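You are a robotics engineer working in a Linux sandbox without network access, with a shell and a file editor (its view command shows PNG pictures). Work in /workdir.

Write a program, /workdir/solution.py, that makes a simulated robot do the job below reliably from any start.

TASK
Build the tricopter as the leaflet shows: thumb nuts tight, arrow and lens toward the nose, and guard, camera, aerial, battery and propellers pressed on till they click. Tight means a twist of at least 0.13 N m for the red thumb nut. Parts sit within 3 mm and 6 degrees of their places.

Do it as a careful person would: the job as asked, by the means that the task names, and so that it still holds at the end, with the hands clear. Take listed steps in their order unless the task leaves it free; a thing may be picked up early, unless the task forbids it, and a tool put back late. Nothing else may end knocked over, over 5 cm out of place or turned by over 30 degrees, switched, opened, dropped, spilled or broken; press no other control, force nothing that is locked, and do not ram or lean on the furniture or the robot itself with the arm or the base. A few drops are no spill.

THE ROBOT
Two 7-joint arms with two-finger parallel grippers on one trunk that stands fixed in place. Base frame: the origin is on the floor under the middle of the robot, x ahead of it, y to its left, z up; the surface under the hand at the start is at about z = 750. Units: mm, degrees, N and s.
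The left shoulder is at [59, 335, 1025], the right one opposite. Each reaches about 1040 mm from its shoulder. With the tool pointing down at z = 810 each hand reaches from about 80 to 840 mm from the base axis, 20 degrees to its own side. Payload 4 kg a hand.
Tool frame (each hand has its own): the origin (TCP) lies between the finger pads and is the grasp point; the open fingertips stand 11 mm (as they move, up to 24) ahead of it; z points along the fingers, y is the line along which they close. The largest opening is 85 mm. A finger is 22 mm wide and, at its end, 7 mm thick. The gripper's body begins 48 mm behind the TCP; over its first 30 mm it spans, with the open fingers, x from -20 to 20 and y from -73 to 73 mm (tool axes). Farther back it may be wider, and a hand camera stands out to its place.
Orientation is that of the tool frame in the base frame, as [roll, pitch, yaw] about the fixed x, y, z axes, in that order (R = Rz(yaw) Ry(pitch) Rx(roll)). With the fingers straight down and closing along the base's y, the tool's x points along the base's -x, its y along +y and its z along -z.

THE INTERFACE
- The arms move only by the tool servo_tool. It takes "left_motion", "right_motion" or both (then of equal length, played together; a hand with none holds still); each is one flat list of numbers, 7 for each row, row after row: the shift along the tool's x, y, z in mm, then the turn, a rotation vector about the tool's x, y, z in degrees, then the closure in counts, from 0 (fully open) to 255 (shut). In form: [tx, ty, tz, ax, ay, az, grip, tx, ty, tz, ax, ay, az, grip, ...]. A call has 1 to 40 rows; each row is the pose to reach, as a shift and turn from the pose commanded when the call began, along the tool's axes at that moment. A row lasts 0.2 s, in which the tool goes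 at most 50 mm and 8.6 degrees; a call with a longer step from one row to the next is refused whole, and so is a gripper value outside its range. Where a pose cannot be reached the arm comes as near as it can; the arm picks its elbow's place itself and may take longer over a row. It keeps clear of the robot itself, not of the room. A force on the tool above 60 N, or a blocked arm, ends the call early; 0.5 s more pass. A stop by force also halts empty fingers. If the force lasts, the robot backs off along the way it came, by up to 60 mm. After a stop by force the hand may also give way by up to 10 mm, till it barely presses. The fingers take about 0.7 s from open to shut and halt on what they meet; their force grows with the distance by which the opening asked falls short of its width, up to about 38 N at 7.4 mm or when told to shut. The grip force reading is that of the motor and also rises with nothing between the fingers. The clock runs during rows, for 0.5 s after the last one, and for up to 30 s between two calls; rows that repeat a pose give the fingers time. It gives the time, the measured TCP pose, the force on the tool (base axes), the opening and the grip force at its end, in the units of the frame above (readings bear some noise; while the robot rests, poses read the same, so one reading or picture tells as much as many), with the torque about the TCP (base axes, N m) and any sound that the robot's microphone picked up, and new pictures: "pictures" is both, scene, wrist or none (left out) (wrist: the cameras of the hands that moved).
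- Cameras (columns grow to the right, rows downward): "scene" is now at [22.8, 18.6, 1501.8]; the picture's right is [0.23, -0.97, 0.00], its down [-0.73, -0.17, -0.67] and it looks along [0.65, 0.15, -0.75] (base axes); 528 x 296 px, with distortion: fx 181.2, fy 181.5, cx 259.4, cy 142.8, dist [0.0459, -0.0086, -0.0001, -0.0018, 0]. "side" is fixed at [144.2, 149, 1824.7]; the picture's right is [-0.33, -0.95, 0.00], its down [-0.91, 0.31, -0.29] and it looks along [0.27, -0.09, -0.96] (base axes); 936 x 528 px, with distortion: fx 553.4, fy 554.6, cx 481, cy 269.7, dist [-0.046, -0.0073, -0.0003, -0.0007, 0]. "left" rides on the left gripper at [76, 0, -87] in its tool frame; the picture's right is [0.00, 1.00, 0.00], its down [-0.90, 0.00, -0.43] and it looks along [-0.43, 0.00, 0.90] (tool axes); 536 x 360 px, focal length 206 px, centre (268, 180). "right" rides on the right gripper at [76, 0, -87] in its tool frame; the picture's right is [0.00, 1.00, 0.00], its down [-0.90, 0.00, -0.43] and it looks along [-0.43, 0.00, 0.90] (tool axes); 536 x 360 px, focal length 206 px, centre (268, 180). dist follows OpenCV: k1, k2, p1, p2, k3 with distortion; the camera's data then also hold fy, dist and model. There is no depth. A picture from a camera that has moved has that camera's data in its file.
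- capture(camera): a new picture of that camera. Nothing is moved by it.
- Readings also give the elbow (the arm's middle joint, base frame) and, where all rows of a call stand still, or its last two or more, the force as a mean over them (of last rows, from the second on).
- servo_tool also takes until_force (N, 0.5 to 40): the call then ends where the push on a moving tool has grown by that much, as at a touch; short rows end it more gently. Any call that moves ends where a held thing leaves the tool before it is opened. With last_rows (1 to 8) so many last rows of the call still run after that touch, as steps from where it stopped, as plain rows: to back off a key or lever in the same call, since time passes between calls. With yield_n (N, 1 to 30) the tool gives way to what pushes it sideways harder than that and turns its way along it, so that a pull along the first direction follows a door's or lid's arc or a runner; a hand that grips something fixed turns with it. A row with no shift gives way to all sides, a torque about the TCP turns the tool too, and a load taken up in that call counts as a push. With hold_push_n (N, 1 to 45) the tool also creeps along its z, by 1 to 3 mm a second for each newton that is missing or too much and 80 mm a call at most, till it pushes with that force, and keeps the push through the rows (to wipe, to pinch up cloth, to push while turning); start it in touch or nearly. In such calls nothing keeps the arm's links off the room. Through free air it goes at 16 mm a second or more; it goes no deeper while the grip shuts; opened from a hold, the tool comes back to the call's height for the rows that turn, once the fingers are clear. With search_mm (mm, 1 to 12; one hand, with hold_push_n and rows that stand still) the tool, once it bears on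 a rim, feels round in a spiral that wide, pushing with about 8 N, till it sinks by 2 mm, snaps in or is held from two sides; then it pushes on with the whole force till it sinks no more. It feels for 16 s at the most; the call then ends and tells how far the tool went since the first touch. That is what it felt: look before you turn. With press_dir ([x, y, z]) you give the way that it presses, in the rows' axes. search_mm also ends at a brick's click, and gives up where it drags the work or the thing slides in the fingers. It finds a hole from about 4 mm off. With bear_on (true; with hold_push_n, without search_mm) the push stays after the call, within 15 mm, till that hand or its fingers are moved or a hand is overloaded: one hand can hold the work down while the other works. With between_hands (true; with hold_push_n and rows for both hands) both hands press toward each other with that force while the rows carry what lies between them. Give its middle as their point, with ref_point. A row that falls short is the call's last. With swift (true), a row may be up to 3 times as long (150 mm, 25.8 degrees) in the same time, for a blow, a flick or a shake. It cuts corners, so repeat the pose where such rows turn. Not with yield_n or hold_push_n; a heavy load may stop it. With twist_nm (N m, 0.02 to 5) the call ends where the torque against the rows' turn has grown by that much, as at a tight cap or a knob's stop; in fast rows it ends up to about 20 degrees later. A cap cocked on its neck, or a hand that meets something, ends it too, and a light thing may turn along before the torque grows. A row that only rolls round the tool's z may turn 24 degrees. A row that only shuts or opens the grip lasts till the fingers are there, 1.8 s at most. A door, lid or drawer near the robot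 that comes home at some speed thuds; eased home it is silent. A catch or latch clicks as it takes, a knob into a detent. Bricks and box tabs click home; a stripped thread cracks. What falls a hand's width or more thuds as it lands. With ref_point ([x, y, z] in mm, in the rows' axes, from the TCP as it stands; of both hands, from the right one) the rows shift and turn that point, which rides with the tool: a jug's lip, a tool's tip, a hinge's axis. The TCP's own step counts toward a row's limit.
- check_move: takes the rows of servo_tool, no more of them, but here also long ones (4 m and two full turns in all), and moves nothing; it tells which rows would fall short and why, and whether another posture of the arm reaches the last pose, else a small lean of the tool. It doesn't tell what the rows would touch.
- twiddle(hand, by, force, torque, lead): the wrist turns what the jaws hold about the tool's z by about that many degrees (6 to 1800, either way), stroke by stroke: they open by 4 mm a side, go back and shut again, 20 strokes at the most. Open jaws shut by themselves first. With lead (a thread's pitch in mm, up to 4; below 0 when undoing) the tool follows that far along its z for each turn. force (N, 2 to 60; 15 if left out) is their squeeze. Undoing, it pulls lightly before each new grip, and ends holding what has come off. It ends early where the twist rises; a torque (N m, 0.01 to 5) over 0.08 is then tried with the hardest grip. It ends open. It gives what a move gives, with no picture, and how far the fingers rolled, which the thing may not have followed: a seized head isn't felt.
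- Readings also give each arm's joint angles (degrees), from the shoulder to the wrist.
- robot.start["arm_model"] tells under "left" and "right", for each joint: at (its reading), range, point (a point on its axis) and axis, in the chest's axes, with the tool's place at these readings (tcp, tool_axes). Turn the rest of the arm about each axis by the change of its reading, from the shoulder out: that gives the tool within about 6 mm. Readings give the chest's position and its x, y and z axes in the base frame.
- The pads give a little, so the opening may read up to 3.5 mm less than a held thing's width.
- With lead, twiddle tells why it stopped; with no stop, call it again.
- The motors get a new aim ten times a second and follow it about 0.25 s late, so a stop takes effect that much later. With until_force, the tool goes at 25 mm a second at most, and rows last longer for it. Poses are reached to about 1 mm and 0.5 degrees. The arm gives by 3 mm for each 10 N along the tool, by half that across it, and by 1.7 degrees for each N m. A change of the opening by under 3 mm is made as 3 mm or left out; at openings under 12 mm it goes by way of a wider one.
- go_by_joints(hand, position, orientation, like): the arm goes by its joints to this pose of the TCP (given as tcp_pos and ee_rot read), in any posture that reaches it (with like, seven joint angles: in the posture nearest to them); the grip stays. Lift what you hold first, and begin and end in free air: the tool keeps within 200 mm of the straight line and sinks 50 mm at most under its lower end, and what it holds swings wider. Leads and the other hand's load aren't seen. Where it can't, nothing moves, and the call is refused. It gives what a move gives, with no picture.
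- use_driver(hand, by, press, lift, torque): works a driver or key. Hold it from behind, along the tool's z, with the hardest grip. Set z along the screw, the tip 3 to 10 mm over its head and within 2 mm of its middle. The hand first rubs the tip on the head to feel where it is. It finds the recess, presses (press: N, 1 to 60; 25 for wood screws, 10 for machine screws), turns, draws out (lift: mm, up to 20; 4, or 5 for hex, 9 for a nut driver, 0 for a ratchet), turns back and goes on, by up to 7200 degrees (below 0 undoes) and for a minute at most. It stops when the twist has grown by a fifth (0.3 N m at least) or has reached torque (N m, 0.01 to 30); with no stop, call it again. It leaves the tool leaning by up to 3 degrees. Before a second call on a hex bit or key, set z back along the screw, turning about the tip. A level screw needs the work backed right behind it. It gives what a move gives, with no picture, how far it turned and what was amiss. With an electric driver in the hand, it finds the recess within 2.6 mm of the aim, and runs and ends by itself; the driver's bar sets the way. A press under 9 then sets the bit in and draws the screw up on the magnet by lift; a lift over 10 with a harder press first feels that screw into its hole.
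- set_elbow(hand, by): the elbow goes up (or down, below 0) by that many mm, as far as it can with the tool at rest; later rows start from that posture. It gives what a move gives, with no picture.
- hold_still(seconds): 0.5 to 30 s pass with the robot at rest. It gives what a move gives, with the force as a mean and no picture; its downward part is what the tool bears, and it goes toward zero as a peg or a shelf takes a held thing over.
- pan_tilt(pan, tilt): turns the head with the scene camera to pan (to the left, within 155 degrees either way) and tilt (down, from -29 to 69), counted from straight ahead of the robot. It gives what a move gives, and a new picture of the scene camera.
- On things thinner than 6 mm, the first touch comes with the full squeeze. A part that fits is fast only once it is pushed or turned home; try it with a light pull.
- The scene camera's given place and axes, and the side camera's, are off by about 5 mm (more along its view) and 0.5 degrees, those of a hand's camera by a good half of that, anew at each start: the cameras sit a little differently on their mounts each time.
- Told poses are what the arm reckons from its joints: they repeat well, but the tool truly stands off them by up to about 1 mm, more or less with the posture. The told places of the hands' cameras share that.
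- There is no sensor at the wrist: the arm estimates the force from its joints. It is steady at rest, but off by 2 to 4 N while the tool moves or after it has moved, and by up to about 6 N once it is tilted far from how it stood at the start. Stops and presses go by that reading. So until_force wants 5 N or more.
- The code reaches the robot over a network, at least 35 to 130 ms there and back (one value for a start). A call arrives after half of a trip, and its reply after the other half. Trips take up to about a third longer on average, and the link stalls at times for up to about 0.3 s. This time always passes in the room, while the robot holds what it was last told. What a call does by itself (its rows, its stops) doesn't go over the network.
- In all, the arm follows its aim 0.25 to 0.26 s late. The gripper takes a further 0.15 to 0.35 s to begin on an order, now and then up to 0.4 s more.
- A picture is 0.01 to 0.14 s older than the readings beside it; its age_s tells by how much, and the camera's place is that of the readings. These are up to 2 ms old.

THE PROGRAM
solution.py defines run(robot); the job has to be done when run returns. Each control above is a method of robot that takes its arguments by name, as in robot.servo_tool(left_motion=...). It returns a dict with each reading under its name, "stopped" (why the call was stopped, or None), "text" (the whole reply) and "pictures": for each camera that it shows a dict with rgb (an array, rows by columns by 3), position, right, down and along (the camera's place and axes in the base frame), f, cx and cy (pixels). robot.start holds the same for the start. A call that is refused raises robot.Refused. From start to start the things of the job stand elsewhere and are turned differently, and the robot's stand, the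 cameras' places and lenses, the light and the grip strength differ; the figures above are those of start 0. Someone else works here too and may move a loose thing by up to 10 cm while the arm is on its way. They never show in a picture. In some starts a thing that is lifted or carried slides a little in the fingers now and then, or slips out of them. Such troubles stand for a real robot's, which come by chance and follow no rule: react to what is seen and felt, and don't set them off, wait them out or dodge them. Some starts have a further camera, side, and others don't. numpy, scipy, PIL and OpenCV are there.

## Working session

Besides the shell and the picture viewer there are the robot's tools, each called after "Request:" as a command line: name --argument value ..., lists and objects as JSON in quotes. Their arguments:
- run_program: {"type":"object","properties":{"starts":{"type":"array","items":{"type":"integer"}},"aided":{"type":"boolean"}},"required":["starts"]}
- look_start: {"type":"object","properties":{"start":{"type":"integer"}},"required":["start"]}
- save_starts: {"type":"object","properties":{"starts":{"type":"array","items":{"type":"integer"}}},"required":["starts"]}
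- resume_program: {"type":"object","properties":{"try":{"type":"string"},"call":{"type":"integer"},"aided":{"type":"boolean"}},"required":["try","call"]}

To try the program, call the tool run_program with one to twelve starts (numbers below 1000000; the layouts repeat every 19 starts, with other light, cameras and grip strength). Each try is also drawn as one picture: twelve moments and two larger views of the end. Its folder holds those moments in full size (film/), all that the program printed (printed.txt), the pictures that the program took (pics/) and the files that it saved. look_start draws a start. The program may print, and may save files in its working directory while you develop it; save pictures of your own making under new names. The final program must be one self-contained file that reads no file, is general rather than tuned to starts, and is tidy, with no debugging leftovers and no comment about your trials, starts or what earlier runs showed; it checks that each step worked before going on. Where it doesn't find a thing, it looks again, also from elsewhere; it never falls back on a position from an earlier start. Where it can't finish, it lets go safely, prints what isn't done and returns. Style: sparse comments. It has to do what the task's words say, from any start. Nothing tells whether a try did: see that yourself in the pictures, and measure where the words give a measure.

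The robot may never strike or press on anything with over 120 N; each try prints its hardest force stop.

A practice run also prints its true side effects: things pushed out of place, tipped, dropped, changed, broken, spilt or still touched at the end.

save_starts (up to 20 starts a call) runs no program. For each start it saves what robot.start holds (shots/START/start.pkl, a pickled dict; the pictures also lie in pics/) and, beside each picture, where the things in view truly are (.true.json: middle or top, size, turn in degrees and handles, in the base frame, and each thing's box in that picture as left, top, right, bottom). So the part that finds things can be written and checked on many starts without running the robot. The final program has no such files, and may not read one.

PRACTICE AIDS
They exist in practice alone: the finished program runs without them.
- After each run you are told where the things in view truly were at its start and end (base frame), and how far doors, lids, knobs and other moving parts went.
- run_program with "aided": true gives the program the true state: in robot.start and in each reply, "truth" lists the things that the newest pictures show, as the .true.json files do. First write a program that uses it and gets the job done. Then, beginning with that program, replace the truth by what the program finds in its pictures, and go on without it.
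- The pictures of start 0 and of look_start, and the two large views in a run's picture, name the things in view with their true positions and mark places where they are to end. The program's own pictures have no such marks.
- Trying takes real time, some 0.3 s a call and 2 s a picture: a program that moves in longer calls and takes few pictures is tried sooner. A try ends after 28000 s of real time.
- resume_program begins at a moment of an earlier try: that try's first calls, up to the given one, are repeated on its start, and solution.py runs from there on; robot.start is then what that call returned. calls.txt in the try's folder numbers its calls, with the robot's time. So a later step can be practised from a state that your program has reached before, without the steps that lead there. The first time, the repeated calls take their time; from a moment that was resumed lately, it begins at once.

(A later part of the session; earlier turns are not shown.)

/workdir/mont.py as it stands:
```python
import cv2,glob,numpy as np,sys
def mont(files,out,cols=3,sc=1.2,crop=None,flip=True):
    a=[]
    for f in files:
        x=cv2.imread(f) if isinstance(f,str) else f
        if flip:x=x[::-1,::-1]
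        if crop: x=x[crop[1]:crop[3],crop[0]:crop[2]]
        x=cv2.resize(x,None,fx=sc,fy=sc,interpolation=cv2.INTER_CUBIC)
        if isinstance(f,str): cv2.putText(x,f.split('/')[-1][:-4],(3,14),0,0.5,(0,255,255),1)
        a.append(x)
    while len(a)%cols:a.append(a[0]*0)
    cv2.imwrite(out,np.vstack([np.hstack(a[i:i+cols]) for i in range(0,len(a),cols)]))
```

```bash
cd /workdir && cat src/c_parts.py
```

```text
# ---------------------------------------------------------------- the gripper

MOUNT = pose((76.29, 0, -87.14), np.array([[0, -0.90267, -0.43036], [1, 0, 0], [0, -0.43036, 0.90267]]))


def finger_reach(opening):
    """How far the fingertips stand ahead of the TCP."""
    return np.sqrt(57.5 ** 2 - (opening / 2 - 5.7) ** 2) - 33.2


def gripper(opening):
    return gripper_at(round(opening * 2) / 2)


@functools.cache
def gripper_at(opening):
    s, half, tip = Shape(), opening / 2, finger_reach(opening)
    knuckle, swing = np.array([half + 7.7, tip - 44.5]), np.radians(45 * (1 - opening / 85))
    elbow = np.array([30.6 + 31.8 * np.cos(swing - 0.13), -83 + 31.8 * np.sin(swing - 0.13)])
    heel = knuckle + [18, -6.5]
    back = ((half + 5, tip - 1), (half + 9, tip - 2), (half + 14, tip - 10), (half + 15, tip - 40),
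            (half + 5, tip - 40))

    def joint(centre, r, width):
        return [(x, *p) for p in circle(*centre, r, 8) for x in (-width, width)]

    pieces = [lifted(rectangle(-11, 11, half, half + 7.5), tip - 38, tip),
              [(x, *p) for x in (-7.5, 7.5) for p in back],
              joint(knuckle, 6.5, 19.5) + joint((13.2, -77), 7.5, 19.5),
              joint(knuckle, 6.5, 14) + joint(heel, 6.5, 14),
              joint(heel, 6.5, 14) + joint(elbow, 10, 14)]
    s.solids = [np.array(piece, float) * [1, side, 1] for piece in pieces for side in (-1, 1)]
    s.solids.append(np.r_[lifted(rectangle(-31, 31, -20, 20), -63), lifted(circle(0, 0, 39), -80, -150)])
    return s.done()


def jaw_outline():
    """Edges of the open fingers as the hand's camera sees them, in the tool's frame."""
    s, facing = Shape(0.7), unit([1, 0, -1])
    for a, b, out in (((-11, 42.78, -23), (-11, 42.78, 5), -X - Y),
                      ((-6, 42.6, 10.55), (6, 42.6, 10.55), Z - Y),
                      ((10, 43.5, 8.69), (10, 48, 8.69), X + Z),
                      ((7.5, 55.69, -22.5), (7.5, 55.6, -9.3), Y),
                      ((19.5, 20.68, -59.8), (19.5, 29.92, -49), Z - Y),
                      ((13.5, 70.51, -56.8), (13.5, 72.34, -42), Y),
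                      ((14.23, 8.49, -51), (14.23, 12.99, -51), X + Z),
                      ((14.23, 7.49, -51), (11.29, 1.5, -51), X + Z)):
        for mirror in (X + Y + Z, X - Y + Z):
            s.line(a * mirror, b * mirror, facing, facing, out * mirror, 'dark', inset=0)
    return s.done()


# ---------------------------------------------------------------- the parts (z up from their feet, x to the nose)

ARM_HEADINGS = (90, -90, 180)
STUD, MOTOR = 37.0, 105.2
PINS = ((42, 16), (42, -16), (74, 16), (74, -16))
POST, SOCKET = (-36, -32), (107.7, 0)


def frame_shape():
    s = Shape(2.0)
    s.prism(np.array([(-50, -50), (22, -50), (44, -30), (44, 30), (22, 50), (-50, 50)], float), 0, 3)
    s.prism(rectangle(39, 124, -30, 30), 0, 3)
    for side in (1, -1):
        border = (np.array([(-22, -50), (22, -50), (44, -30), (98, -30)]) * [1, side])[::side]
        for a, b in zip(border, border[1:]):
            s.wall(a, b, 0, 3, 'dark')
        for x0, x1, y0, y1 in ((-64, -24, 51, 64.5), (-64, -51, 22, 51), (100, 137.5, 30.5, 44),
                               (124.5, 137.5, 16, 31)):
            s.prism(rectangle(x0, x1, *sorted((side * y0, side * y1))), 0, 5.5)
        s.face(rectangle(45, 95, *sorted((side * 36, side * 52))), 0, 'light')
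    s.wall((-50, 20), (-50, -20), 0, 3, 'dark')
    s.wall((124, -14), (124, 14), 0, 3, 'dark')
    for x, y in PINS:
        s.rod(x, y, 1.8, 3, 25, 'light', ends=())
    for angle in ARM_HEADINGS:
        x, y, _ = turn(Z * angle) @ X
        s.rod(STUD * x, STUD * y, 2.5, 3, 19.5, 'light', ends=())
        s.rod(17 * x, 17 * y, 2.3, 3, 10)
    s.rod(*POST, 3, 3, 10.5, 'brass', ends=(1,))
    s.prism(rectangle(SOCKET[0] - 12.3, SOCKET[0] + 12.3, -13, 13), 3, 9.5, 'navy')
    s.face(rectangle(-45, 20, -45, 45), 3, 'dark')
    s.face(rectangle(45, 92, -26, 26), 3, 'dark')
    s.skin(np.array([(SOCKET[0] + x, y, 9.5) for x, y in circle(0, 0, 11, 4)]), Z, 'navy')
    return s.done()


def arm_shape():
    s = Shape()
    s.prism(rectangle(10.8, 53, -8, 8), 3, 11.1)
    s.prism(rectangle(52, MOTOR, -8, 8), 0, 11.1)
    for a, b, z in (((10.8, 8), (10.8, -8), 3), ((10.8, -8), (53, -8), 3), ((53, 8), (10.8, 8), 3),
                    ((53, -8), (90, -8), 0), ((90, 8), (53, 8), 0)):
        s.wall(a, b, z, 11.1, 'navy')
    s.rod(MOTOR, 0, 14.5, 0, 11.1, 'navy')
    s.rod(MOTOR, 0, 10, 11, 15)
    s.rod(MOTOR, 0, 11.5, 15, 26, 'dark', ends=(1,))
    s.rod(MOTOR, 0, 10.7, 26, 27.8, 'dark', ends=(1,))
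    s.ring(MOTOR, 0, 4.6, 28.3, 'light')
    s.rod(MOTOR, 0, 1.8, 27.8, 37)
    holes = [square(x, 0, 5.5) for x in (17, STUD)]
    for hole in holes:
        s.mark(hole, 11.1, 'dark')
    s.prism(rectangle(59, 80.3, -5.75, 5.75), 11, 14.4, 'red')
    s.face(rectangle(11, 58, -7, 7), 11.1, 'navy', holes)
    s.face(rectangle(60, 79, -5, 5), 14.4, 'red')
    s.skin(lifted(circle(MOTOR, 0, 8), 27.8), Z, 'dark')
    return s.done()


def plate_shape():
    s = Shape()
    s.prism(rectangle(-24.2, 30.1, -17.6, 17.6), 0, 12, 'any', crease=True)
    s.mark(rectangle(-21, 26.9, -14.4, 14.4), 12, 'any')
    for angle in ARM_HEADINGS:
        tab, root = Shape(), 24.2 if angle == 180 else 17.6
        outline = rectangle(root, 46.3, -9, 9)
        tab.prism(outline, 0, 3.9)
        for a, b in zip(outline, outline[1:]):
            tab.wall(a, b, 0, 3.9, 'any', crease=True)
        tab.mark(square(STUD, 0, 5.6), 3.9, 'dark')
        tab.face(rectangle(root, 33, -8, 8), 3.9, 'any')
        s.add(tab, flat(0, 0, 0, angle))
    return s.done()


def washer_shape(ink, radius, z0, z1, bore):
    s = Shape(1.1)
    s.rod(0, 0, radius, z0, z1, ink)
    s.ring(0, 0, bore, z1, 'dark')
    s.skin(lifted(circle(0, 0, (radius + bore) / 2), z1), Z, ink)
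    s.sleeve(radius, np.linspace(z0, z1, 4)[1:3], ink)
    return s


def nut_shape():
    s = washer_shape('red', 11.25, 4, 15, 2.6)
    s.rod(0, 0, 7, 0, 4)
    return s.done()


def sleeve_shape():
    return washer_shape('yellow', 6, 0, 11.8, 2).done()


def board_shape():
    s = Shape()
    s.prism(square(0, 0, 42), 0, 1.9, 'green')
    holes = [square(x, y, 4.3) for x in (-16, 16) for y in (-16, 16)]
    arrow = np.array([(-1, -2.25), (7.9, -2.25), (7.9, -6.9), (18.3, 0), (7.9, 6.9), (7.9, 2.25), (-1, 2.25)])
    chip = square(-10, 0, 10)
    for hole in holes:
        s.mark(hole, 1.9, 'dark')
    for y in (15.5, -21):
        s.prism(rectangle(-7.9, 7.9, y, y + 5.5), 1.9, 8, 'light')
    s.mark(chip, 2.7, 'dark')
    s.mark(arrow, 1.9, 'light')
    s.face(rectangle(-20, 20, -14, 14), 1.9, 'green', [arrow, chip])
    s.face(arrow, 1.9, 'light')
    s.skin(lifted(circle(-10, 0, 3, 6), 2.7), Z, 'dark')
    return s.done()


def guard_shape():
    s = Shape()
    s.prism(square(0, 0, 45.1), 10.5, 18, 'orange', crease=True)
    s.solids.append(np.r_[lifted(square(0, 0, 45.1), 18), lifted(square(0, 0, 14), 20)])
    for x, y in square(0, 0, 32):
        s.rod(x, y, 4.8, 0, 10.5, 'orange', ends=(-1,))
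    s.face(square(0, 0, 42), 20, 'orange')
    return s.done()


def battery_shape():
    s = Shape()
    corner = np.array([(23.85, 12), (22.15, 13.7)])
    s.prism(np.r_[corner, corner[::-1] * [-1, 1], -corner, corner[::-1] * [1, -1]], 0, 19, 'any', crease=True)
    for end in (1, -1):
        s.wall((-12 * end, -13.7 * end), (12 * end, -13.7 * end), 0, 19, 'blue')
        s.line((12 * end, -13.7, 19), (12 * end, 13.7, 19), Z, Z, X * end, 'blue')
        for side in (1, -1):
            s.line((12 * end, 13.7 * side, 0), (12 * end, 13.7 * side, 19), Y * side, Y * side, X * end, 'blue')
        s.skin(np.array([(18 * end, y, 19) for y in range(-9, 10, 3)]), Z, 'any')
        s.skin(np.array([(x, 13.7 * end, z) for x in (-8, 0, 8) for z in (6, 13)]), Y * end, 'blue')
        s.skin(np.array([(x, y * end, 19) for x, y in ((10, 11), (7, 11), (4, 11), (10.5, 8))]), Z, 'blue')
    return s.done()


def camera_shape():
    s, barrel = Shape(1.5), Shape(0.8)
    s.prism(rectangle(-8.6, 8.6, -9.1, 9.1), 0, 20.3, 'any', crease=True)
    s.face(square(0, 0, 12), 20.3, 'any')
    for normal in (-X, Y, -Y):
        s.skin(np.array([9 * normal + a * np.cross(normal, Z) + z * Z for a in (-4, 4) for z in (7, 14)]), normal, 'dark')
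    barrel.rod(0, 0, 6.15, 8.6, 18.6, 'any', ends=(1,))
    barrel.sleeve(6.15, (11, 13.5, 16), 'dark')
    s.add(barrel, pose((0, 0, 13.1), turn(Y * 90)))
    return s.done()


def aerial_shape():
    s = Shape(1.2)
    s.rod(0, 0, 6.55, 0, 8.6, 'brass')
    s.rod(0, 0, 6.6, 8.6, 34.7, 'light', ends=(1,))
    s.rod(0, 0, 3.9, 34.7, 37, 'light', ends=(1,))
    s.sleeve(6.55, (2, 4.3, 6.6), 'brass')
    s.sleeve(6.6, (14, 22, 30), 'light')
    return s.done()


def propeller_shape():
    s, blade = Shape(), Shape()
    s.rod(0, 0, 6.4, 0, 12.5, 'lime')
    s.rod(0, 0, 4, 12.5, 14)
    angles = np.radians(np.arange(-150, 151, 15.0))
    x, y = 23.8 + np.where(np.cos(angles) > 0, 21.4, 20.4) * np.cos(angles), 6.5 * np.sin(angles)
    border, normal = np.c_[x, y, 6.75 + 0.35 * y], unit([0, -0.35, 1])
    for a, b in zip(border, border[1:]):
        blade.line(a, b, normal, normal, unit(np.cross(b - a, normal)), 'lime', inset=0)
    blade.solids.append(np.r_[border - 0.4 * Z, border + 0.1 * Z])
    blade.skin(np.array([(x, y, 6.85 + 0.35 * y) for x in range(14, 39, 6) for y in (-2, 2)]), normal, 'lime')
    for angle in (0, 180):
        s.add(blade, flat(0, 0, 0, angle))
    s.skin(lifted(circle(0, 0, 2.5, 4), 14), Z, 'lime')
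    return s.done()


def leaflet_shape():
    s, card = Shape(6.0), Shape(6.0)
    card.mark(rectangle(0, 300, -211, 211), 0, 'any')
    card.solids = [lifted(rectangle(up, up + 20, -213, 213), -4, 0) for up in range(0, 300, 20)]
    s.add(card, pose((0, 0, 2), turn(Y * -62)))
    return s.done()


def block_shape():
    s = Shape()
    s.prism(square(0, 0, 32), 0, 10)
    return s.done()


UPRIGHT, ON_END, ON_SIDE, OVER = np.eye(3), turn(Y * 90), turn(X * 90), turn(Y * 180)


class Kind:
    """A sort of part. spot: the ink, place and size of the patch that it is found by; period: the turn after
    which it looks the same (0 if round); rests: the ways it lies, each with the height that it lies at."""

    def __init__(self, name, shape, count, spot, period, rests=((UPRIGHT, 0),)):
        self.name, self.shape, self.count, self.period = name, shape, count, period
        self.ink, self.anchor, self.blur = INKS.index(spot[0]), np.array(spot[1], float), spot[2]
        self.rests = []
        for rotation, height in rests:
            x, y, _ = rotation @ self.anchor
            self.rests.append(pose((-x, -y, height - (shape.corners @ rotation[2]).min()), rotation))


FRAME = Kind('frame', frame_shape(), 1, ('navy', (*SOCKET, 9), 9), 360)
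ARM = Kind('motor arm', arm_shape(), 3, ('red', (69.6, 0, 14), 5), 360)
PLATE = Kind('clamp plate', plate_shape(), 1, ('any', (0, 0, 6), 14), 360)
NUT = Kind('thumb nut', nut_shape(), 3, ('red', (0, 0, 12), 6), 0)
SLEEVE = Kind('sleeve', sleeve_shape(), 4, ('yellow', (0, 0, 8), 3.5), 0)
BOARD = Kind('board', board_shape(), 1, ('green', (0, 0, 2), 11), 360, ((UPRIGHT, 10), (UPRIGHT, 0)))
GUARD = Kind('guard', guard_shape(), 1, ('orange', (0, 0, 17), 12), 90)
AERIAL = Kind('aerial', aerial_shape(), 1, ('brass', (0, 0, 4.3), 3), 0, ((ON_END, 0),))
CAMERA = Kind('camera', camera_shape(), 1, ('dark', (2, 0, 13), 6), 360)
BATTERY = Kind('battery', battery_shape(), 1, ('blue', (0, 0, 15), 8), 180)
PROPELLER = Kind('propeller', propeller_shape(), 3, ('lime', (0, 0, 8), 14), 180)
KINDS = (ARM, GUARD, BOARD, PROPELLER, BATTERY, NUT, SLEEVE, AERIAL, PLATE, CAMERA)
LEAFLET, BLOCK = leaflet_shape(), block_shape()
```

```bash
cd /workdir && cat src/d_vision.py src/e_search.py
```

```text
# ---------------------------------------------------------------- seeing

def likeness(rgb, ink):
    """How well colours (1 is the table's grey) match an ink, from 0 to 1."""
    name = INKS[ink]
    top, low = rgb.max(-1), rgb.min(-1)
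    if name in HUES:
        r, g, b = np.moveaxis(rgb, -1, 0)
        hue = np.degrees(np.arctan2(np.sqrt(3) * (g - b), 2 * r - g - b))
        centre, width = HUES[name]
        return ramp(abs(wrap(hue - centre)), 1.7 * width, 0.8 * width) * ramp((top - low) / (top + 0.08), 0.1, 0.28)
    if name == 'dark':
        return ramp(top, 0.85, 0.55)
    pale = ramp((top - low) / (top + 0.08), 0.35, 0.2)
    return pale * {'light': ramp(low, 0.7, 1.2), 'table': ramp(low, 0.25, 0.5), 'any': 1}[name]


class View:
    """A picture, its camera's pose, and the things known to stand in the way of sight."""

    def __init__(self, rgb, camera, lens, blockers=(), table=TABLE):
        self.camera, self.lens, self.blockers, self.table = camera, lens, list(blockers), table
        self.rgb = np.float32(rgb)
        lower = self.rgb[:self.rgb.shape[0] * 2 // 3:3, ::3].reshape(-1, 3)
        pale = lower[(np.ptp(lower, axis=1) < 0.25 * lower.max(1)) & (lower.min(1) > 50) & (lower.max(1) < 245)]
        if len(pale) > 200:
            self.rgb /= np.float32(np.median(pale / pale.mean(1)[:, None], axis=0) * np.median(pale.mean(1)))
        else:
            self.rgb /= 128
        self.size = np.array(rgb.shape[1::-1])
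        self.cache = {}

    @property
    def eye(self):
        return self.camera[:3, 3]

    def project(self, points):
        p = (points - self.eye) @ self.camera[:3, :3]
        return p[..., :2] / np.maximum(p[..., 2:], 1.0) * self.lens[0] + self.lens[1:]

    def on_level(self, pixels, z):
        pixels = np.asarray(pixels, float)
        ray = np.concatenate([(pixels - self.lens[1:]) / self.lens[0], np.ones_like(pixels[..., :1])], -1)
        ray = ray @ self.camera[:3, :3].T
        return self.eye + ray * (z - self.eye[2]) / np.minimum(ray[..., 2:], -1e-3)

    def sample(self, pixels):
        return cv2.remap(self.rgb, np.float32(pixels), None, cv2.INTER_CUBIC, borderMode=cv2.BORDER_REPLICATE)

    def sees(self, points, others=(), border=3):
        pixels = self.project(points)
        seen = ((pixels > border) & (pixels < self.size - 1 - border)).all(1)
        for shape, T, margin in self.blockers + list(others):
            if seen.any():
                seen[seen] = ~shape.hides(T, points[seen], self.eye, margin)
        return seen

    def mask(self, others=()):
        """1 where nothing known is in the way."""
        mask = np.ones(self.rgb.shape[:2], np.uint8)
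        for shape, T, _ in self.blockers + list(others):
            for solid in shape.solids:
                pixels = np.clip(self.project(apply(T, solid)), -4000, 4000)
                cv2.fillConvexPoly(mask, cv2.convexHull(np.int32(np.rint(pixels))), 0)
        return cv2.erode(mask, np.ones((5, 5)))

    def ink_map(self, ink):
        if ink not in self.cache:
            self.cache[ink] = np.float32(likeness(cv2.GaussianBlur(self.rgb, (0, 0), 0.6), ink))
        return self.cache[ink]

    def edge_maps(self):
        if 'edges' not in self.cache:
            smooth = np.sqrt(np.maximum(cv2.GaussianBlur(self.rgb, (0, 0), 0.7), 0) + 0.05)
            gx, gy = (cv2.Sobel(smooth, cv2.CV_32F, *d, scale=1 / 8) for d in ((1, 0), (0, 1)))
            maps = []
            for a in np.arange(8) * np.pi / 8:
                across, along = (norm(gx * np.cos(b) + gy * np.sin(b)) for b in (a, a + np.pi / 2))
                strength = np.float32(ramp(across - along, 0.008, 0.05))
                maps.append(cv2.GaussianBlur(cv2.dilate(strength, np.ones((2, 2))), (2 * 2 + 1,) * 2, 0.9))
            self.cache['edges'] = np.array(maps)
        return self.cache['edges']


def outline_in(view, shape, T, others=(), most=1000):
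    """The shape's edge points that the view shows: points, pixels, outward normals, inks and their numbers."""
    e, R = shape.edges, T[:3, :3]
    points = apply(T, e[:, :3])
    along, face1, face2, out = (e[:, k:k + 3] @ R.T for k in (3, 6, 9, 12))
    sight = unit(view.eye - points)
    side = unit(np.cross(along, sight)) * e[:, 16:17]
    points, out = points + side, out + side
    front1, front2 = (face1 * sight).sum(1) > 0, (face2 * sight).sum(1) > 0
    marked = (face1 == face2).all(1)
    crease = front1 & front2 & ~marked
    keep = np.where(e[:, 16] != 0, abs((along * sight).sum(1)) < 0.97,
                    (front1 != front2) | (marked & ((face1 * sight).sum(1) > 0.3)) | (crease & (e[:, 17] > 0)))
    keep[keep] = np.arange(keep.sum()) % (1 + keep.sum() // most) == 0
    keep[keep] = view.sees(points[keep], [*others, (shape, T, -0.25)])
    points, along, out = points[keep], along[keep], out[keep]
    pixels = view.project(points)
    normal = unit(view.project(points + 0.1 * along) - pixels)[:, ::-1] * [1, -1]
    normal *= np.where(((view.project(points + 0.1 * out) - pixels) * normal).sum(1) < 0, -1, 1)[:, None]
    inks = np.where(crease[keep], INKS.index('any'), e[keep, 15]).astype(int)
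    return points, pixels, normal, inks, np.flatnonzero(keep)


def find_edges(view, pixels, normal, inks, reach):
    """For each point, the offset along its normal to the best fitting edge in the picture, and that edge's merit."""
    steps = np.arange(-np.ceil(reach) - 2, np.ceil(reach) + 2.1, 0.5)
    line = pixels[:, None] + normal[:, None] * steps[:, None]
    aside = (normal[:, ::-1] * [0.6, -0.6])[:, None]
    profile = np.maximum((view.sample(line - aside) + view.sample(line + aside)) / 2, 0)
    slope = norm(profile[:, 2:] - profile[:, :-2])
    before, here, after = slope[:, 1:-3], slope[:, 2:-2], slope[:, 3:-1]
    inner, outer = profile[:, :-6], profile[:, 6:]
    level = (inner.mean(-1) + outer.mean(-1)) / 2 + 0.15
    merit = ramp(here / level, 0.05, 0.3) * (0.7 + 0.3 * ramp(here / level, 0.3, 1.2))
    for ink in np.unique(inks):
        rows = inks == ink
        if INKS[ink] in HUES:
            merit[rows] *= (0.1 + 0.9 * likeness(inner[rows], ink)) * (1 - 0.7 * likeness(outer[rows], ink))
        elif INKS[ink] != 'any':
            rise = (outer[rows].mean(-1) - inner[rows].mean(-1)) / level[rows]
            merit[rows] *= ramp(rise if INKS[ink] == 'dark' else -rise, 0.0, 0.25)
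    merit *= (here >= before) & (here > after)
    offset = steps[3:-3] + 0.25 * np.clip((before - after) / np.minimum(before - 2 * here + after, -1e-6), -1, 1)
    best = (merit * np.exp(-0.5 * (offset / reach) ** 2)).argmax(1)
    rows = np.arange(len(pixels))
    return offset[rows, best], merit[rows, best]


def paint_in(view, shape, T, others=()):
    points = apply(T, shape.paint[:, :3])
    keep = ((shape.paint[:, 3:6] @ T[:3, :3].T) * unit(view.eye - points)).sum(1) > 0.2
    keep[keep] = view.sees(points[keep], [*others, (shape, T, -0.25)])
    return points[keep], shape.paint[keep, 6].astype(int)


class Fit:
    def __init__(self, T, edges=0.0, colour=0.0, count=0, spread=None):
        self.T, self.edges, self.colour, self.count = T, edges, colour, count
        self.spread = np.full(6, 99.0) if spread is None else spread
        self.score = edges * (0.4 + 0.6 * colour) * min(1.0, count / 20)


def refine(shape, T, views, slack, others=(), reaches=(4, 3, 2, 1.5, 1.5), prior=None):
    """Move the shape till its edges lie on the pictures' edges. slack: the play in shift (mm) and turn (degrees)."""
    prior = T if prior is None else prior
    stiffness = np.diag(1 / np.asarray(slack, float) ** 2)
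    for reach in reaches:
        rows, offsets, merits = [], [], []
        for view in views:
            points, pixels, normal, inks, _ = outline_in(view, shape, T, others)
            if len(points):
                offset, merit = find_edges(view, pixels, normal, inks, reach)
                gain = np.stack([((view.project(points + 0.01 * a) - pixels) * normal).sum(1) / 0.01
                                 for a in (X, Y, Z)], 1)
                rows.append(np.c_[gain, np.radians(np.cross(points - T[:3, 3], gain))])
                offsets.append(offset)
                merits.append(merit)
        if not rows:
            return Fit(T)
        J, offset, merit = np.vstack(rows), np.concatenate(offsets), np.concatenate(merits)
        drift = np.r_[T[:3, 3] - prior[:3, 3], turn_of(T[:3, :3] @ prior[:3, :3].T)]
        step = np.zeros(6)
        for width in (reach, reach / 2, reach / 3, reach / 3):
            weight = merit / (1 + ((offset - J @ step) / width) ** 2) ** 2
            firmness = J.T @ (J * weight[:, None]) + stiffness
            step = np.linalg.solve(firmness, J.T @ (weight * offset) - stiffness @ drift)
        T = pose(T[:3, 3] + step[:3], turn(step[3:]) @ T[:3, :3])
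    edges = np.mean(ramp(merit, 0.05, 0.4) * ramp(abs(offset - J @ step), 1.3, 0.6))
    colours = []
    for view in views:
        points, inks = paint_in(view, shape, T, others)
        colours += [lookup(view.ink_map(ink), view.project(points[inks == ink])).mean() for ink in np.unique(inks)]
    colour = np.mean(colours) if colours else 1.0
    return Fit(T, edges, colour, len(merit), np.sqrt(np.diag(np.linalg.inv(firmness))))


# ---------------------------------------------------------------- finding

LYING = (6, 6, 0.6, 0.3, 0.3, 10)


def grid(xs, ys):
    return np.stack([*np.meshgrid(xs, ys, indexing='ij'), np.zeros((len(xs), len(ys)))], -1)


def blurred(image, sigma):
    return cv2.GaussianBlur(image, (0, 0), sigma)


def lookup(image, pixels, *layer):
    u, v = np.rint(np.moveaxis(pixels, -1, 0)).astype(int)
    return image[(*layer, np.clip(v, 0, image.shape[-2] - 1), np.clip(u, 0, image.shape[-1] - 1))]


def agreement(view, shape, T, shifts, others=()):
    """How well the picture shows the shape at T, for each of the shifts."""
    points, _, normal, _, _ = outline_in(view, shape, T, others, 150)
    if len(points) < 10:
        return np.zeros(len(shifts))
    layer = np.rint(np.arctan2(normal[:, 1], normal[:, 0]) * 8 / np.pi).astype(int) % 8
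    edges = lookup(view.edge_maps(), view.project(points + shifts[:, None]), layer).mean(1)
    points, inks = paint_in(view, shape, T, others)
    colours = [lookup(view.ink_map(ink), view.project(points[inks == ink] + shifts[:, None])).mean(1)
               for ink in np.unique(inks)]
    return (edges + 0.1) * (0.2 + np.mean(colours or [0.5], axis=0))


def scan(view, shape, poses, span, others=(), keep=4):
    """The few best places near the given poses, to start a fit from."""
    step = max(1.0, norm(view.eye - poses[0][:3, 3]) / view.lens[0] * 1.2)
    steps = np.arange(-np.ceil(span / step), np.ceil(span / step) + 1) * step
    shifts, found = grid(steps, steps).reshape(-1, 3), []
    for T in poses:
        scores = agreement(view, shape, T, shifts, others)
        found.append((scores.max(), shifted(T, shifts[scores.argmax()])))
    chosen = []
    found.sort(key=lambda item: -item[0])
    for score, T in found:
        if (len(chosen) < keep and score > max(0.15, 0.7 * found[0][0])
                and all(norm(turn_of(inv(T) @ U)) > 35 or abs(T[2, 3] - U[2, 3]) > 5 for U in chosen)):
            chosen.append(T)
    return chosen


def calibrate(views):
    """The camera's true place on the hand, from views (in the tool's frame) of the open fingers."""
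    outline, steps = jaw_outline(), np.arange(-12, 12.1, 1.0)
    shifts = np.array(list(itertools.product(steps, steps[6:-6], steps)))
    scores = sum(agreement(view, outline, np.eye(4), shifts) for view in views)
    fits = []
    for _ in range(4):
        start = shifts[scores.argmax()]
        scores[norm(shifts - start) < 3] = 0
        fits.append(refine(outline, pose(start), views, (5, 5, 5, 0.4, 0.4, 0.4), reaches=(7, 5, 3, 2, 1.5, 1.5),
                           prior=np.eye(4)))
    return max(fits, key=lambda fit: fit.score)


def spots(view, kind, centre, radius, others):
    """Places where the kind's ink gathers, each with how clear it is."""
    steps = np.arange(-radius - 20, radius + 20, 2.0)
    points = grid(steps, steps) + [*centre[:2], view.table + kind.anchor[2]]
    pixels = np.float32(view.project(points))
    ink = view.ink_map(kind.ink)
    if INKS[kind.ink] == 'any':
        ink = ink * view.edge_maps().max(0)
    elif INKS[kind.ink] == 'dark':
        ink = -0.7 * np.log(view.rgb.max(-1) + 0.1)
    ink, free, ground = (cv2.remap(np.float32(image), pixels, None, cv2.INTER_LINEAR)
                         for image in (ink, view.mask(others), view.ink_map(INKS.index('table'))))
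    near, wide = (blurred(ink * free, kind.blur * k) / (blurred(free, kind.blur * k) + 0.1) for k in (0.5, 1.5))
    response = (near - wide) * free * ramp(blurred(ground, 15), 0.1, 0.4)
    peaks = response == cv2.dilate(response, np.ones((2 * int(kind.blur) + 1,) * 2))
    peaks &= (response > 0.07) & (norm(points[..., :2] - centre[:2]) < radius)
    return list(zip(points[peaks], response[peaks] * ramp(norm(points[peaks] - view.eye), 700, 250)))


def fits_at(view, kind, spot, others):
    """Fits of a part of this kind, lying in any way at about that spot."""
    poses, fits = [], []
    for rest in kind.rests:
        period = kind.period if rest[2, 2] ** 2 > 0.9 else 360
        step = np.clip(300 / kind.shape.radius, 3, 15)
        yaws = np.arange(-21, 22, step) if kind is FRAME else np.arange(0, period or 1, step)
        level = view.on_level(view.project(spot), view.table + apply(rest, kind.anchor)[2])
        poses += [flat(*level[:2], view.table, yaw) @ rest for yaw in yaws]
    for T in scan(view, kind.shape, poses, 3 + kind.blur, others):
        fits.append(refine(kind.shape, T, [view], LYING, others))
        fits[-1].score *= ramp(seen_share(view, kind.shape, fits[-1].T, others), 0.1, 0.8)
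    return fits


def alike(kind, A, B, shift=6.0, angle=20.0):
    """Whether two poses put a part of this kind in the same place."""
    if norm(apply(A, kind.shape.centre) - apply(B, kind.shape.centre)) > shift:
        return False
    gap = inv(A) @ B
    return lean_of(gap) < angle and (not kind.period or abs(wrap(yaw_of(gap), kind.period)) < angle)


def overlaps(shape, T, others):
    points = apply(T, shape.centre + 0.6 * (np.r_[shape.corners, [shape.centre]] - shape.centre))
    return any((other.distance(U, points) < 0).mean() > 0.15 or norm(apply(U, other.centre) - points[-1]) < 11
               for other, U, _ in others if norm(apply(U, other.centre) - points[-1]) < other.radius + shape.radius)


def find(kind, views, count, others, centre, radius):
    """The best supported places of so many parts of a kind."""
    leads = [(clear, spot, view) for view in views for spot, clear in spots(view, kind, centre, radius, others)]
    tried, fits, distinct, chosen = [], [], [], []
    for _, spot, view in sorted(leads, key=lambda lead: -lead[0]):
        if len(tried) < 4 * count + len(views) + 2 and sum(norm(spot - other) < 15 for other in tried) < 2:
            tried.append(spot)
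            fits += fits_at(view, kind, spot, others)
    for fit in sorted(fits, key=lambda fit: -fit.score):
        if (len(distinct) < 2 * count + 4 and fit.score > 0.25 and not overlaps(kind.shape, fit.T, others)
                and not any(alike(kind, fit.T, other.T) for other in distinct)):
            distinct.append(fit)
    for fit in sorted((cross_check(fit, kind, views, others) for fit in distinct), key=lambda fit: -fit.score):
        taken = [(kind.shape, other.T, 0) for other in chosen]
        if len(chosen) < count and not overlaps(kind.shape, fit.T, taken):
            chosen.append(fit)
    return chosen


def seen_share(view, shape, T, others=()):
    return view.sees(apply(T, shape.edges[::7, :3]), others).mean()


def cross_check(fit, kind, views, others):
    """The fit again, over all views that have a good sight of the place."""
    views = [view for view in views if seen_share(view, kind.shape, fit.T, others) > 0.9
             and norm(view.eye - fit.T[:3, 3]) < 420]
    if len(views) < 2:
        fit.score *= 0.85
        return fit
    joint = refine(kind.shape, fit.T, views, LYING, others)
    singles = [refine(kind.shape, joint.T, [view], (2, 2, 0.6, 0.3, 0.3, 2), others, (3, 2, 1.5)) for view in views]
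    joint.score = np.mean([single.score for single in singles])
    return joint


def find_leaflet(views, frame):
    """The leaflet stands beyond the nose: first its foot line is found, then its two sides."""

    def best(bases, shifts):
        scores = [sum(agreement(view, LEAFLET, T, shifts @ T[:3, :3].T) for view in views) for T in bases]
        i, k = np.unravel_index(np.argmax(scores), np.shape(scores))
        return bases[i] @ pose(shifts[k])

    T = best([frame @ flat(260, 0, 0, yaw) for yaw in range(-16, 17)],
             grid(np.arange(-90, 90, 2.0), np.arange(-120, 121, 40.0)).reshape(-1, 3))
    for span in (200, 40):
        T = best([T @ flat(0, 0, 0, yaw) for yaw in (-0.7, 0, 0.7)],
                 grid(np.arange(-4, 5, 2.0), np.arange(-span, span + 1, 2.0)).reshape(-1, 3))
    return refine(LEAFLET, T, views, (5, 5, 0.5, 0.1, 2, 1))
```

```bash
cd /workdir && cat src/f_hand.py exp_survey.py dev.py
```

```text
# ---------------------------------------------------------------- moving

DOWN = np.diag([-1.0, 1.0, -1.0])


class Trouble(Exception):
    """A step did not go as it should."""


def pointing(yaw, tilt=0.0):
    """Fingers down; at yaw 0 the camera is on the robot's side, and a tilt above 0 lowers it."""
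    return turn(Z * yaw) @ turn(-Y * tilt) @ DOWN


def lean_and_yaw(T):
    axis = np.cross(-Z, T[:3, 2])
    lean = unit(axis) * np.degrees(np.arctan2(norm(axis), -T[2, 2]))
    return lean, heading((turn(-lean) @ T[:3, :3] @ DOWN)[:, 0])


def glide(start, goal, step, winding=None):
    """Poses from start to goal that ease in and out; winding is the rough turn about the vertical."""
    (lean0, yaw0), (lean1, yaw1) = lean_and_yaw(start), lean_and_yaw(goal)
    spin, shift = wrap(yaw1 - yaw0), goal[:3, 3] - start[:3, 3]
    if winding is not None:
        spin += 360 * round((winding - spin) / 360)
    rows = max(1, int(np.ceil(max(norm(shift) / step, (abs(spin) + norm(lean1 - lean0)) / 8))))
    speeds = np.r_[0.5, np.ones(rows - 1), 0.5]
    return [pose(start[:3, 3] + s * shift, turn(lean0 + s * (lean1 - lean0)) @ pointing(yaw0 + s * spin))
            for s in np.cumsum(speeds) / rows]


class Hand:
    def __init__(self, robot, name):
        self.robot, self.name, self.side = robot, name, 1 if name == 'left' else -1
        start = robot.start
        chest = pose(start['chest position'], np.array(start['chest axes']).T)
        self.shoulder = apply(chest, start['arm_model'][name]['point'][1])
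        self.mount, self.table, self.grip = MOUNT, TABLE, 0
        self.read(start)

    def read(self, reply):
        self.reply, self.stopped = reply, reply['stopped']
        rotation = Rotation.from_euler('xyz', reply[self.name + '_ee_rot'], degrees=True)
        self.T = pose(reply[self.name + '_tcp_pos'], rotation.as_matrix())
        self.force = np.array(reply[self.name + '_wrist_force'])
        self.opening, self.joints = reply[self.name + '_opening'], reply[self.name + '_joint angles']

    def posture(self, T):
        """With the elbow up: the arm's stretch, and the wrist's bend and roll."""
        ahead = T[:3, 2]
        span = T[:3, 3] - 309.5 * ahead - self.shoulder
        stretch, out = norm(span), unit(span)
        along = min((stretch ** 2 + 420.7 ** 2 - 314.5 ** 2) / (2 * stretch), 420.7)
        forearm = unit(span - out * along - unit(Z - out * out[2]) * np.sqrt(420.7 ** 2 - along ** 2))
        hinge = unit(np.cross(forearm, ahead))
        roll = self.side * np.degrees(np.arctan2(-hinge @ T[:3, 0], -hinge @ T[:3, 1]))
        return stretch, np.degrees(np.arccos(np.clip(forearm @ ahead, -1, 1))), roll

    def strain(self, T):
        """0 for an easy pose, more for an awkward one, and infinite for one out of reach."""
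        stretch, bend, roll = self.posture(T)
        if not 300 < stretch < 726 or not 18 < bend < 112:
            return np.inf
        return (2 * ramp(stretch, 680, 726) ** 2 + ramp(stretch, 380, 300) + 2 * ramp(bend, 35, 18)
                + 2 * ramp(bend, 100, 112) + 1.5 * ramp(abs(roll), 140, 180))

    def winding(self, goal):
        azimuths = [heading(T[:3, 3] - self.shoulder) for T in (self.T, goal)]
        return self.side * (self.joints[6] / 0.85 - self.posture(goal)[2]) + azimuths[1] - azimuths[0]

    def play(self, poses, look=False, **options):
        while poses:
            back, rows = inv(self.T), []
            for T in poses[:40]:
                rotation = turn_of(back @ T)
                if norm(rotation) > 170:
                    break
                rows.append([*(back @ T)[:3, 3], *rotation, self.grip])
            poses = poses[len(rows):]
            if look and not poses:
                options['pictures'] = 'wrist'
            self.read(self.robot.servo_tool(**{self.name + '_motion': np.ravel(rows).tolist()}, **options))
            if self.stopped or (poses and not self.is_at(poses[0], 60, 10)):
                return False
        return True

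    def is_at(self, T, shift=3.0, angle=2.0):
        gap = inv(self.T) @ T
        return norm(gap[:3, 3]) < shift and norm(turn_of(gap)) < angle

    def picture(self):
        if self.name not in (self.reply.get('pictures') or {}):
            self.play([self.T], look=True)
        return self.reply['pictures'][self.name]
import pickle
def run(robot):
    hands=[Hand(robot,n) for n in('left','right')];log=[]
    def go(h,T,look):
        h.play(glide(h.T,T,45,h.winding(T))+[T],look=look)
        if look:log.append(dict(hand=h.name,T=h.T,pic=h.picture(),op=h.opening))
    L,R=hands
    go(R,pose((420,-400,950),pointing(-60)),False)
    for h in hands:
        for y in (76,226,376):
            go(h,pose((590,h.side*y,923),pointing(90*h.side)),True)
        go(h,pose((420,400*h.side,950),pointing(60*h.side)),False)
    pickle.dump(log,open('survey.pkl','wb'))
import sys,glob,json,pickle,time
from scipy.optimize import least_squares
for _f in sorted(glob.glob('/workdir/src/[a-z]_*.py')): exec(compile(open(_f).read(),_f,'exec'))
import util
from mont import mont
np.set_printoptions(precision=2,suppress=True,linewidth=160)
NOM=pose([76.29,0,-87.14],np.array([[0,-0.90267,-0.43036],[1,0,0],[0,-0.43036,0.90267]]))
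def cam_of(c):
    U,_,V=np.linalg.svd(np.stack([c['right'],c['down'],c['along']],1));return pose(c['position'],U@V)
def draw(view,items,sc=3,box=None,others=(),gamma=0.8):
    im=(np.clip(view.rgb/2,0,1)**gamma*255).astype(np.uint8)[:,:,::-1]
    im=cv2.resize(im,None,fx=sc,fy=sc,interpolation=cv2.INTER_CUBIC)
    for shape,T in items:
        P,px,n,inks,_=outline_in(view,shape,T,others)
        if not len(P):continue
        off,m=find_edges(view,px,n,inks,1.5)
        for p,o,mm in zip(px,off,m):
            cv2.circle(im,tuple(np.rint(((p+0.5)*sc-0.5)*16).astype(int)),14,(0,255,0) if mm>0.2 and abs(o)<0.8 else (255,0,255),-1,cv2.LINE_AA,4)
    if box is not None:
        c,h=box;c=(np.asarray(c)+0.5)*sc;im=cv2.getRectSubPix(im,(int(2*h*sc),int(2*h*sc)),tuple(np.rint(c)-0.5))
    return im
def geofit(build,params,free,groups,iters=(3,2,1.5,1.5),verbose=True):
    """groups: list of (T, [views], slack); refines the named params together with the poses."""
    params=dict(params);counts=[];orig=Shape.count
    def mk(p,rec=False):
        it=iter(counts)
        def cnt(self,l):
            if rec: counts.append(orig(self,l));return counts[-1]
            return next(it)
        Shape.count=cnt;s=build(**p);Shape.count=orig;return s
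    s=mk(params,True);Ts=[g[0] for g in groups];p0=dict(params)
    for reach in iters:
        s=mk(params);D=[(mk({**params,k:params[k]+0.02}).edges-s.edges)/0.02 for k in free]
        rows=[];o=[];m=[];n=len(free)+6*len(groups)
        for gi,(T0,views,slack) in enumerate(groups):
            T=Ts[gi]
            for v in views:
                P,px,nr,inks,idx=outline_in(v,s,T)
                if not len(P):continue
                off,me=find_edges(v,px,nr,inks,reach)
                gain=np.stack([((v.project(P+0.01*a)-px)*nr).sum(1)/0.01 for a in (X,Y,Z)],1)
                J=np.zeros((len(P),n))
                for k,d in enumerate(D):
                    J[:,k]=((d[idx,:3]@T[:3,:3].T)*gain).sum(1)+d[idx,16]*np.sign(s.edges[idx,16])*norm(gain)
                J[:,len(free)+6*gi:len(free)+6*gi+6]=np.c_[gain,np.radians(np.cross(P-T[:3,3],gain))]
                rows.append(J);o.append(off);m.append(me)
        J=np.vstack(rows);o=np.concatenate(o);m=np.concatenate(m)
        K=np.diag(1/np.r_[np.full(len(free),1.5),np.concatenate([g[2] for g in groups])]**2)
        dr=np.r_[[params[k]-p0[k] for k in free],np.concatenate([np.r_[T[:3,3]-g[0][:3,3],turn_of(T[:3,:3]@g[0][:3,:3].T)] for T,g in zip(Ts,groups)])]
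        st=np.zeros(n)
        for w in (reach,reach/2,reach/3,reach/3):
            W=m/(1+((o-J@st)/w)**2)**2;H=J.T@(J*W[:,None])+K;st=np.linalg.solve(H,J.T@(W*o)-K@dr)
        for k,name in enumerate(free):params[name]+=st[k]
        for gi in range(len(groups)):
            x=st[len(free)+6*gi:][:6];Ts[gi]=pose(Ts[gi][:3,3]+x[:3],turn(x[3:])@Ts[gi][:3,:3])
    sd=np.sqrt(np.diag(np.linalg.inv(H)))*0.5
    if verbose:print(' '.join(f'{k}={params[k]:.2f}({sd[i]:.2f})' for i,k in enumerate(free)),'inl',np.mean((m>0.2)&(abs(o-J@st)<0.7)).round(2))
    return params,Ts
LENS=np.array([206.5,267.5,179.5])
def views0(tag,hand=None):
    M=pickle.load(open('/workdir/mount0.pkl','rb'));out=[]
    for l in util.loadlog('/workdir/runs/004_start0'):
        if l['tag']==tag and hand in(None,l['hand']):
            tool=cam_of(l)@inv(NOM);out.append(View(l['rgb'],tool@M[l['hand']],LENS,[(gripper(85),tool,2.)]))
    return out
def crops(V,P,h,sc,items=(),cols=3,out='/tmp/a.png'):
    ims=[draw(v,items if isinstance(items,(list,tuple)) else items(i),sc,(v.project(np.array(P,float)),h))[::-1,::-1] for i,v in enumerate(V)]
    if out: mont(ims,out,cols,1,flip=False)
    return ims
def survey(st,calibrated=False):
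    f=glob.glob(f'/workdir/runs/00[56]_start{st}/survey.pkl')[0];out=[]
    for l in pickle.load(open(f,'rb')):
        c=cam_of(l['pic']);tool=c@inv(NOM)
        v=View(l['pic']['rgb'],c,LENS,[(gripper(85),tool,2.)]);v.hand=l['hand'];v.tool=tool;v.raw=l['pic']['rgb'];out.append(v)
    return out
def truth(st):
    out={}
    for f in glob.glob(f'/workdir/shots/{st}/pics/*.true.json'):
        d=json.load(open(f));d=d if isinstance(d,list) else d.get('things',d)
        for t in d: out[(t['name'],tuple(t['centre']))]=t
    return list(out.values())
def survey2(st):
    M,F,L=pickle.load(open('/workdir/sv.pkl','rb'))[st];V=survey(st)
    for v in V: v.camera=v.tool@M[v.hand]
    return V,F,L
TN={'motor arm':'motor arm','clamp plate':'clamp plate','thumb nut':'red thumb nut','sleeve':'damper sleeve','board':'flight board','guard':'board guard','aerial':'stub aerial','camera':'small camera','battery':'flight battery','propeller':'green propeller'}
```

View /workdir/start0/pics/000_side.png

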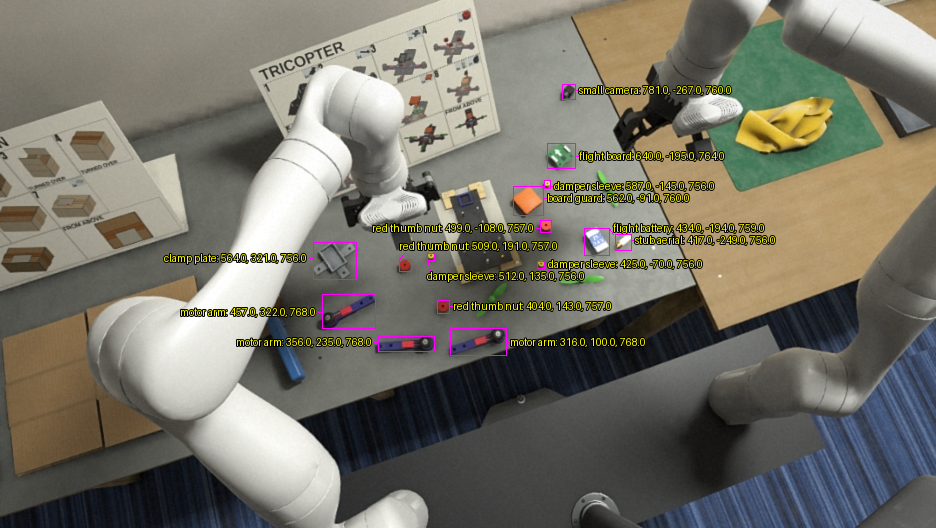

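```bash
cd /workdir && cat t5.py t8.py t4.py mont.py; ls runs runs/004_start0 runs/004_start0/pics | head -80; ls pics
```

```text
exec(open('dev.py').read())
res={}
for st in map(int,sys.argv[2:]):
    V,F,L=survey2(st);tr=truth(st);t0=time.time()
    F2=find(FRAME,[V[0],V[3]],1,[],np.array([650,0,750.]),250)[0];assert norm(F2.T[:3,3]-F[:3,3])<3
    for v in V:v.blockers=v.blockers[:1]
    others=[(FRAME.shape,F,1.),(LEAFLET,L,1.)];line=[]
    for kind in KINDS:
        fs=find(kind,V,kind.count,others,np.array([600,0,750.]),560)
        good=[];bad=[]
        for f in fs:
            p=apply(f.T,kind.shape.centre);sc=round(float(f.score),2)
            d=[norm(p[:2]-t['centre'][:2]) for t in tr if t['name']==TN[kind.name]]
            if kind is PROPELLER: (good if len(good)<3 else bad).append(sc)
            elif d and min(d)<5:
                t=[t for t in tr if t['name']==TN[kind.name]][np.argmin(d)]
                hd=heading(f.T[:3,2]) if kind is AERIAL else yaw_of(f.T)-(0 if kind is ARM else 90)
                e=abs(wrap(hd-t['yaw'],kind.period or 360)) if kind.period or kind is AERIAL else 0
                good.append(sc)
                if e>5 or min(d)>3.5: line.append(f'!!{kind.name} err {min(d):.1f} {e:.0f}')
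            else: bad.append(sc);line.append(f'?{min(d or [0]):.0f}')
        line.append(f'{kind.name[-3:]} {min(good or [0])}/{max(bad or [0])}'+('' if len(good)==kind.count else f' MISSING({len(good)})'))
        for f in fs[:kind.count]:others.append((kind.shape,f.T,1.))
        res[st,kind.name]=[(f.T,f.score) for f in fs]
    print(st,'|'.join(line),round(time.time()-t0),flush=True)
pickle.dump(res,open(sys.argv[1],'wb'))
exec(open('dev.py').read())
res={**pickle.load(open('/tmp/r1.pkl','rb')),**pickle.load(open('/tmp/r2.pkl','rb'))};pickle.dump(res,open('found.pkl','wb'))
sv=pickle.load(open('sv.pkl','rb'))
for st in range(19):
    F=sv[st][1];out=[]
    for k in KINDS:
        for T,sc in res[st,k.name]:
            P=apply(T,k.shape.edges[:,:3])*[1,1,0]+[0,0,756]
            for a in ARM_HEADINGS:
                d=ARM.shape.distance(F@flat(0,0,0,a),P).min()
                if d<12:out.append((k.name,a,round(d)))
    print(st,out,res[st,'board'][0][0][2,3].round(1))
exec(open('dev.py').read())
out={}
for st in range(19):
    t0=time.time();V=survey(st);M={}
    for h in('left','right'):
        f=calibrate([View(r,MOUNT,LENS) for r in [v.raw for v in V if v.hand==h]+[pickle.load(open(f'shots/{st}/start.pkl','rb'))['pictures'][h]['rgb']]]);M[h]=inv(f.T)@MOUNT;print(round(f.score,2),end=' ')
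    for v in V: v.camera=v.tool@M[v.hand]
    t1=time.time();c=np.array([600,0,750.])
    fs=[[f for f in search(v,FRAME,c,220,(),6)] for v in (V[0],V[3])]
    best=[max(f,key=lambda f:f.score) for f in fs];t2=time.time()
    F=max(best,key=lambda f:f.score)
    for v in V:v.blockers.append((FRAME.shape,F.T,2.))
    L=find_leaflet(V,F.T);t3=time.time()
    print(st,[np.sort([round(f.score,2) for f in x])[::-1][:2] for x in fs],best[0].T[:3,3],best[1].T[:3,3]-best[0].T[:3,3],'leaf',round(L.score,2),L.T[:3,3]-F.T[:3,3],turn_of(L.T),np.round([t1-t0,t2-t1,t3-t2],1))
    out[st]=(M,F.T,L.T)
pickle.dump(out,open('sv.pkl','wb'))
import cv2,glob,numpy as np,sys
def mont(files,out,cols=3,sc=1.2,crop=None,flip=True):
    a=[]
    for f in files:
        x=cv2.imread(f) if isinstance(f,str) else f
        if flip:x=x[::-1,::-1]
        if crop: x=x[crop[1]:crop[3],crop[0]:crop[2]]
        x=cv2.resize(x,None,fx=sc,fy=sc,interpolation=cv2.INTER_CUBIC)
        if isinstance(f,str): cv2.putText(x,f.split('/')[-1][:-4],(3,14),0,0.5,(0,255,255),1)
        a.append(x)
    while len(a)%cols:a.append(a[0]*0)
    cv2.imwrite(out,np.vstack([np.hstack(a[i:i+cols]) for i in range(0,len(a),cols)]))
runs:
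002_start0
003_start0
004_start0
005_start0
005_start1
005_start2
005_start3
005_start4
005_start5
005_start6
005_start7
005_start8
005_start9
006_start10
006_start11
006_start12
006_start13
006_start14
006_start15
006_start16
006_start17
006_start18

runs/004_start0:
calls.txt
film
film.png
log.json
pics
printed.txt
solution.py

runs/004_start0/pics:
000_left.json
000_left.png
000_right.json
000_right.png
000_scene.json
000_scene.png
000_side.json
000_side.png
005_left.json
005_left.png
007_left.json
007_left.png
010_left.json
010_left.png
012_left.json
012_left.png
015_left.json
015_left.png
017_left.json
017_left.png
020_left.json
020_left.png
022_left.json
022_left.png
025_left.json
025_left.png
027_left.json
027_left.png
030_left.json
030_left.png
032_left.json
032_left.png
035_left.json
035_left.png
037_left.json
037_left.png
040_left.json
040_left.png
042_left.json
042_left.png
045_left.json
045_left.png
047_left.json
047_left.png
050_left.json
050_left.png
```

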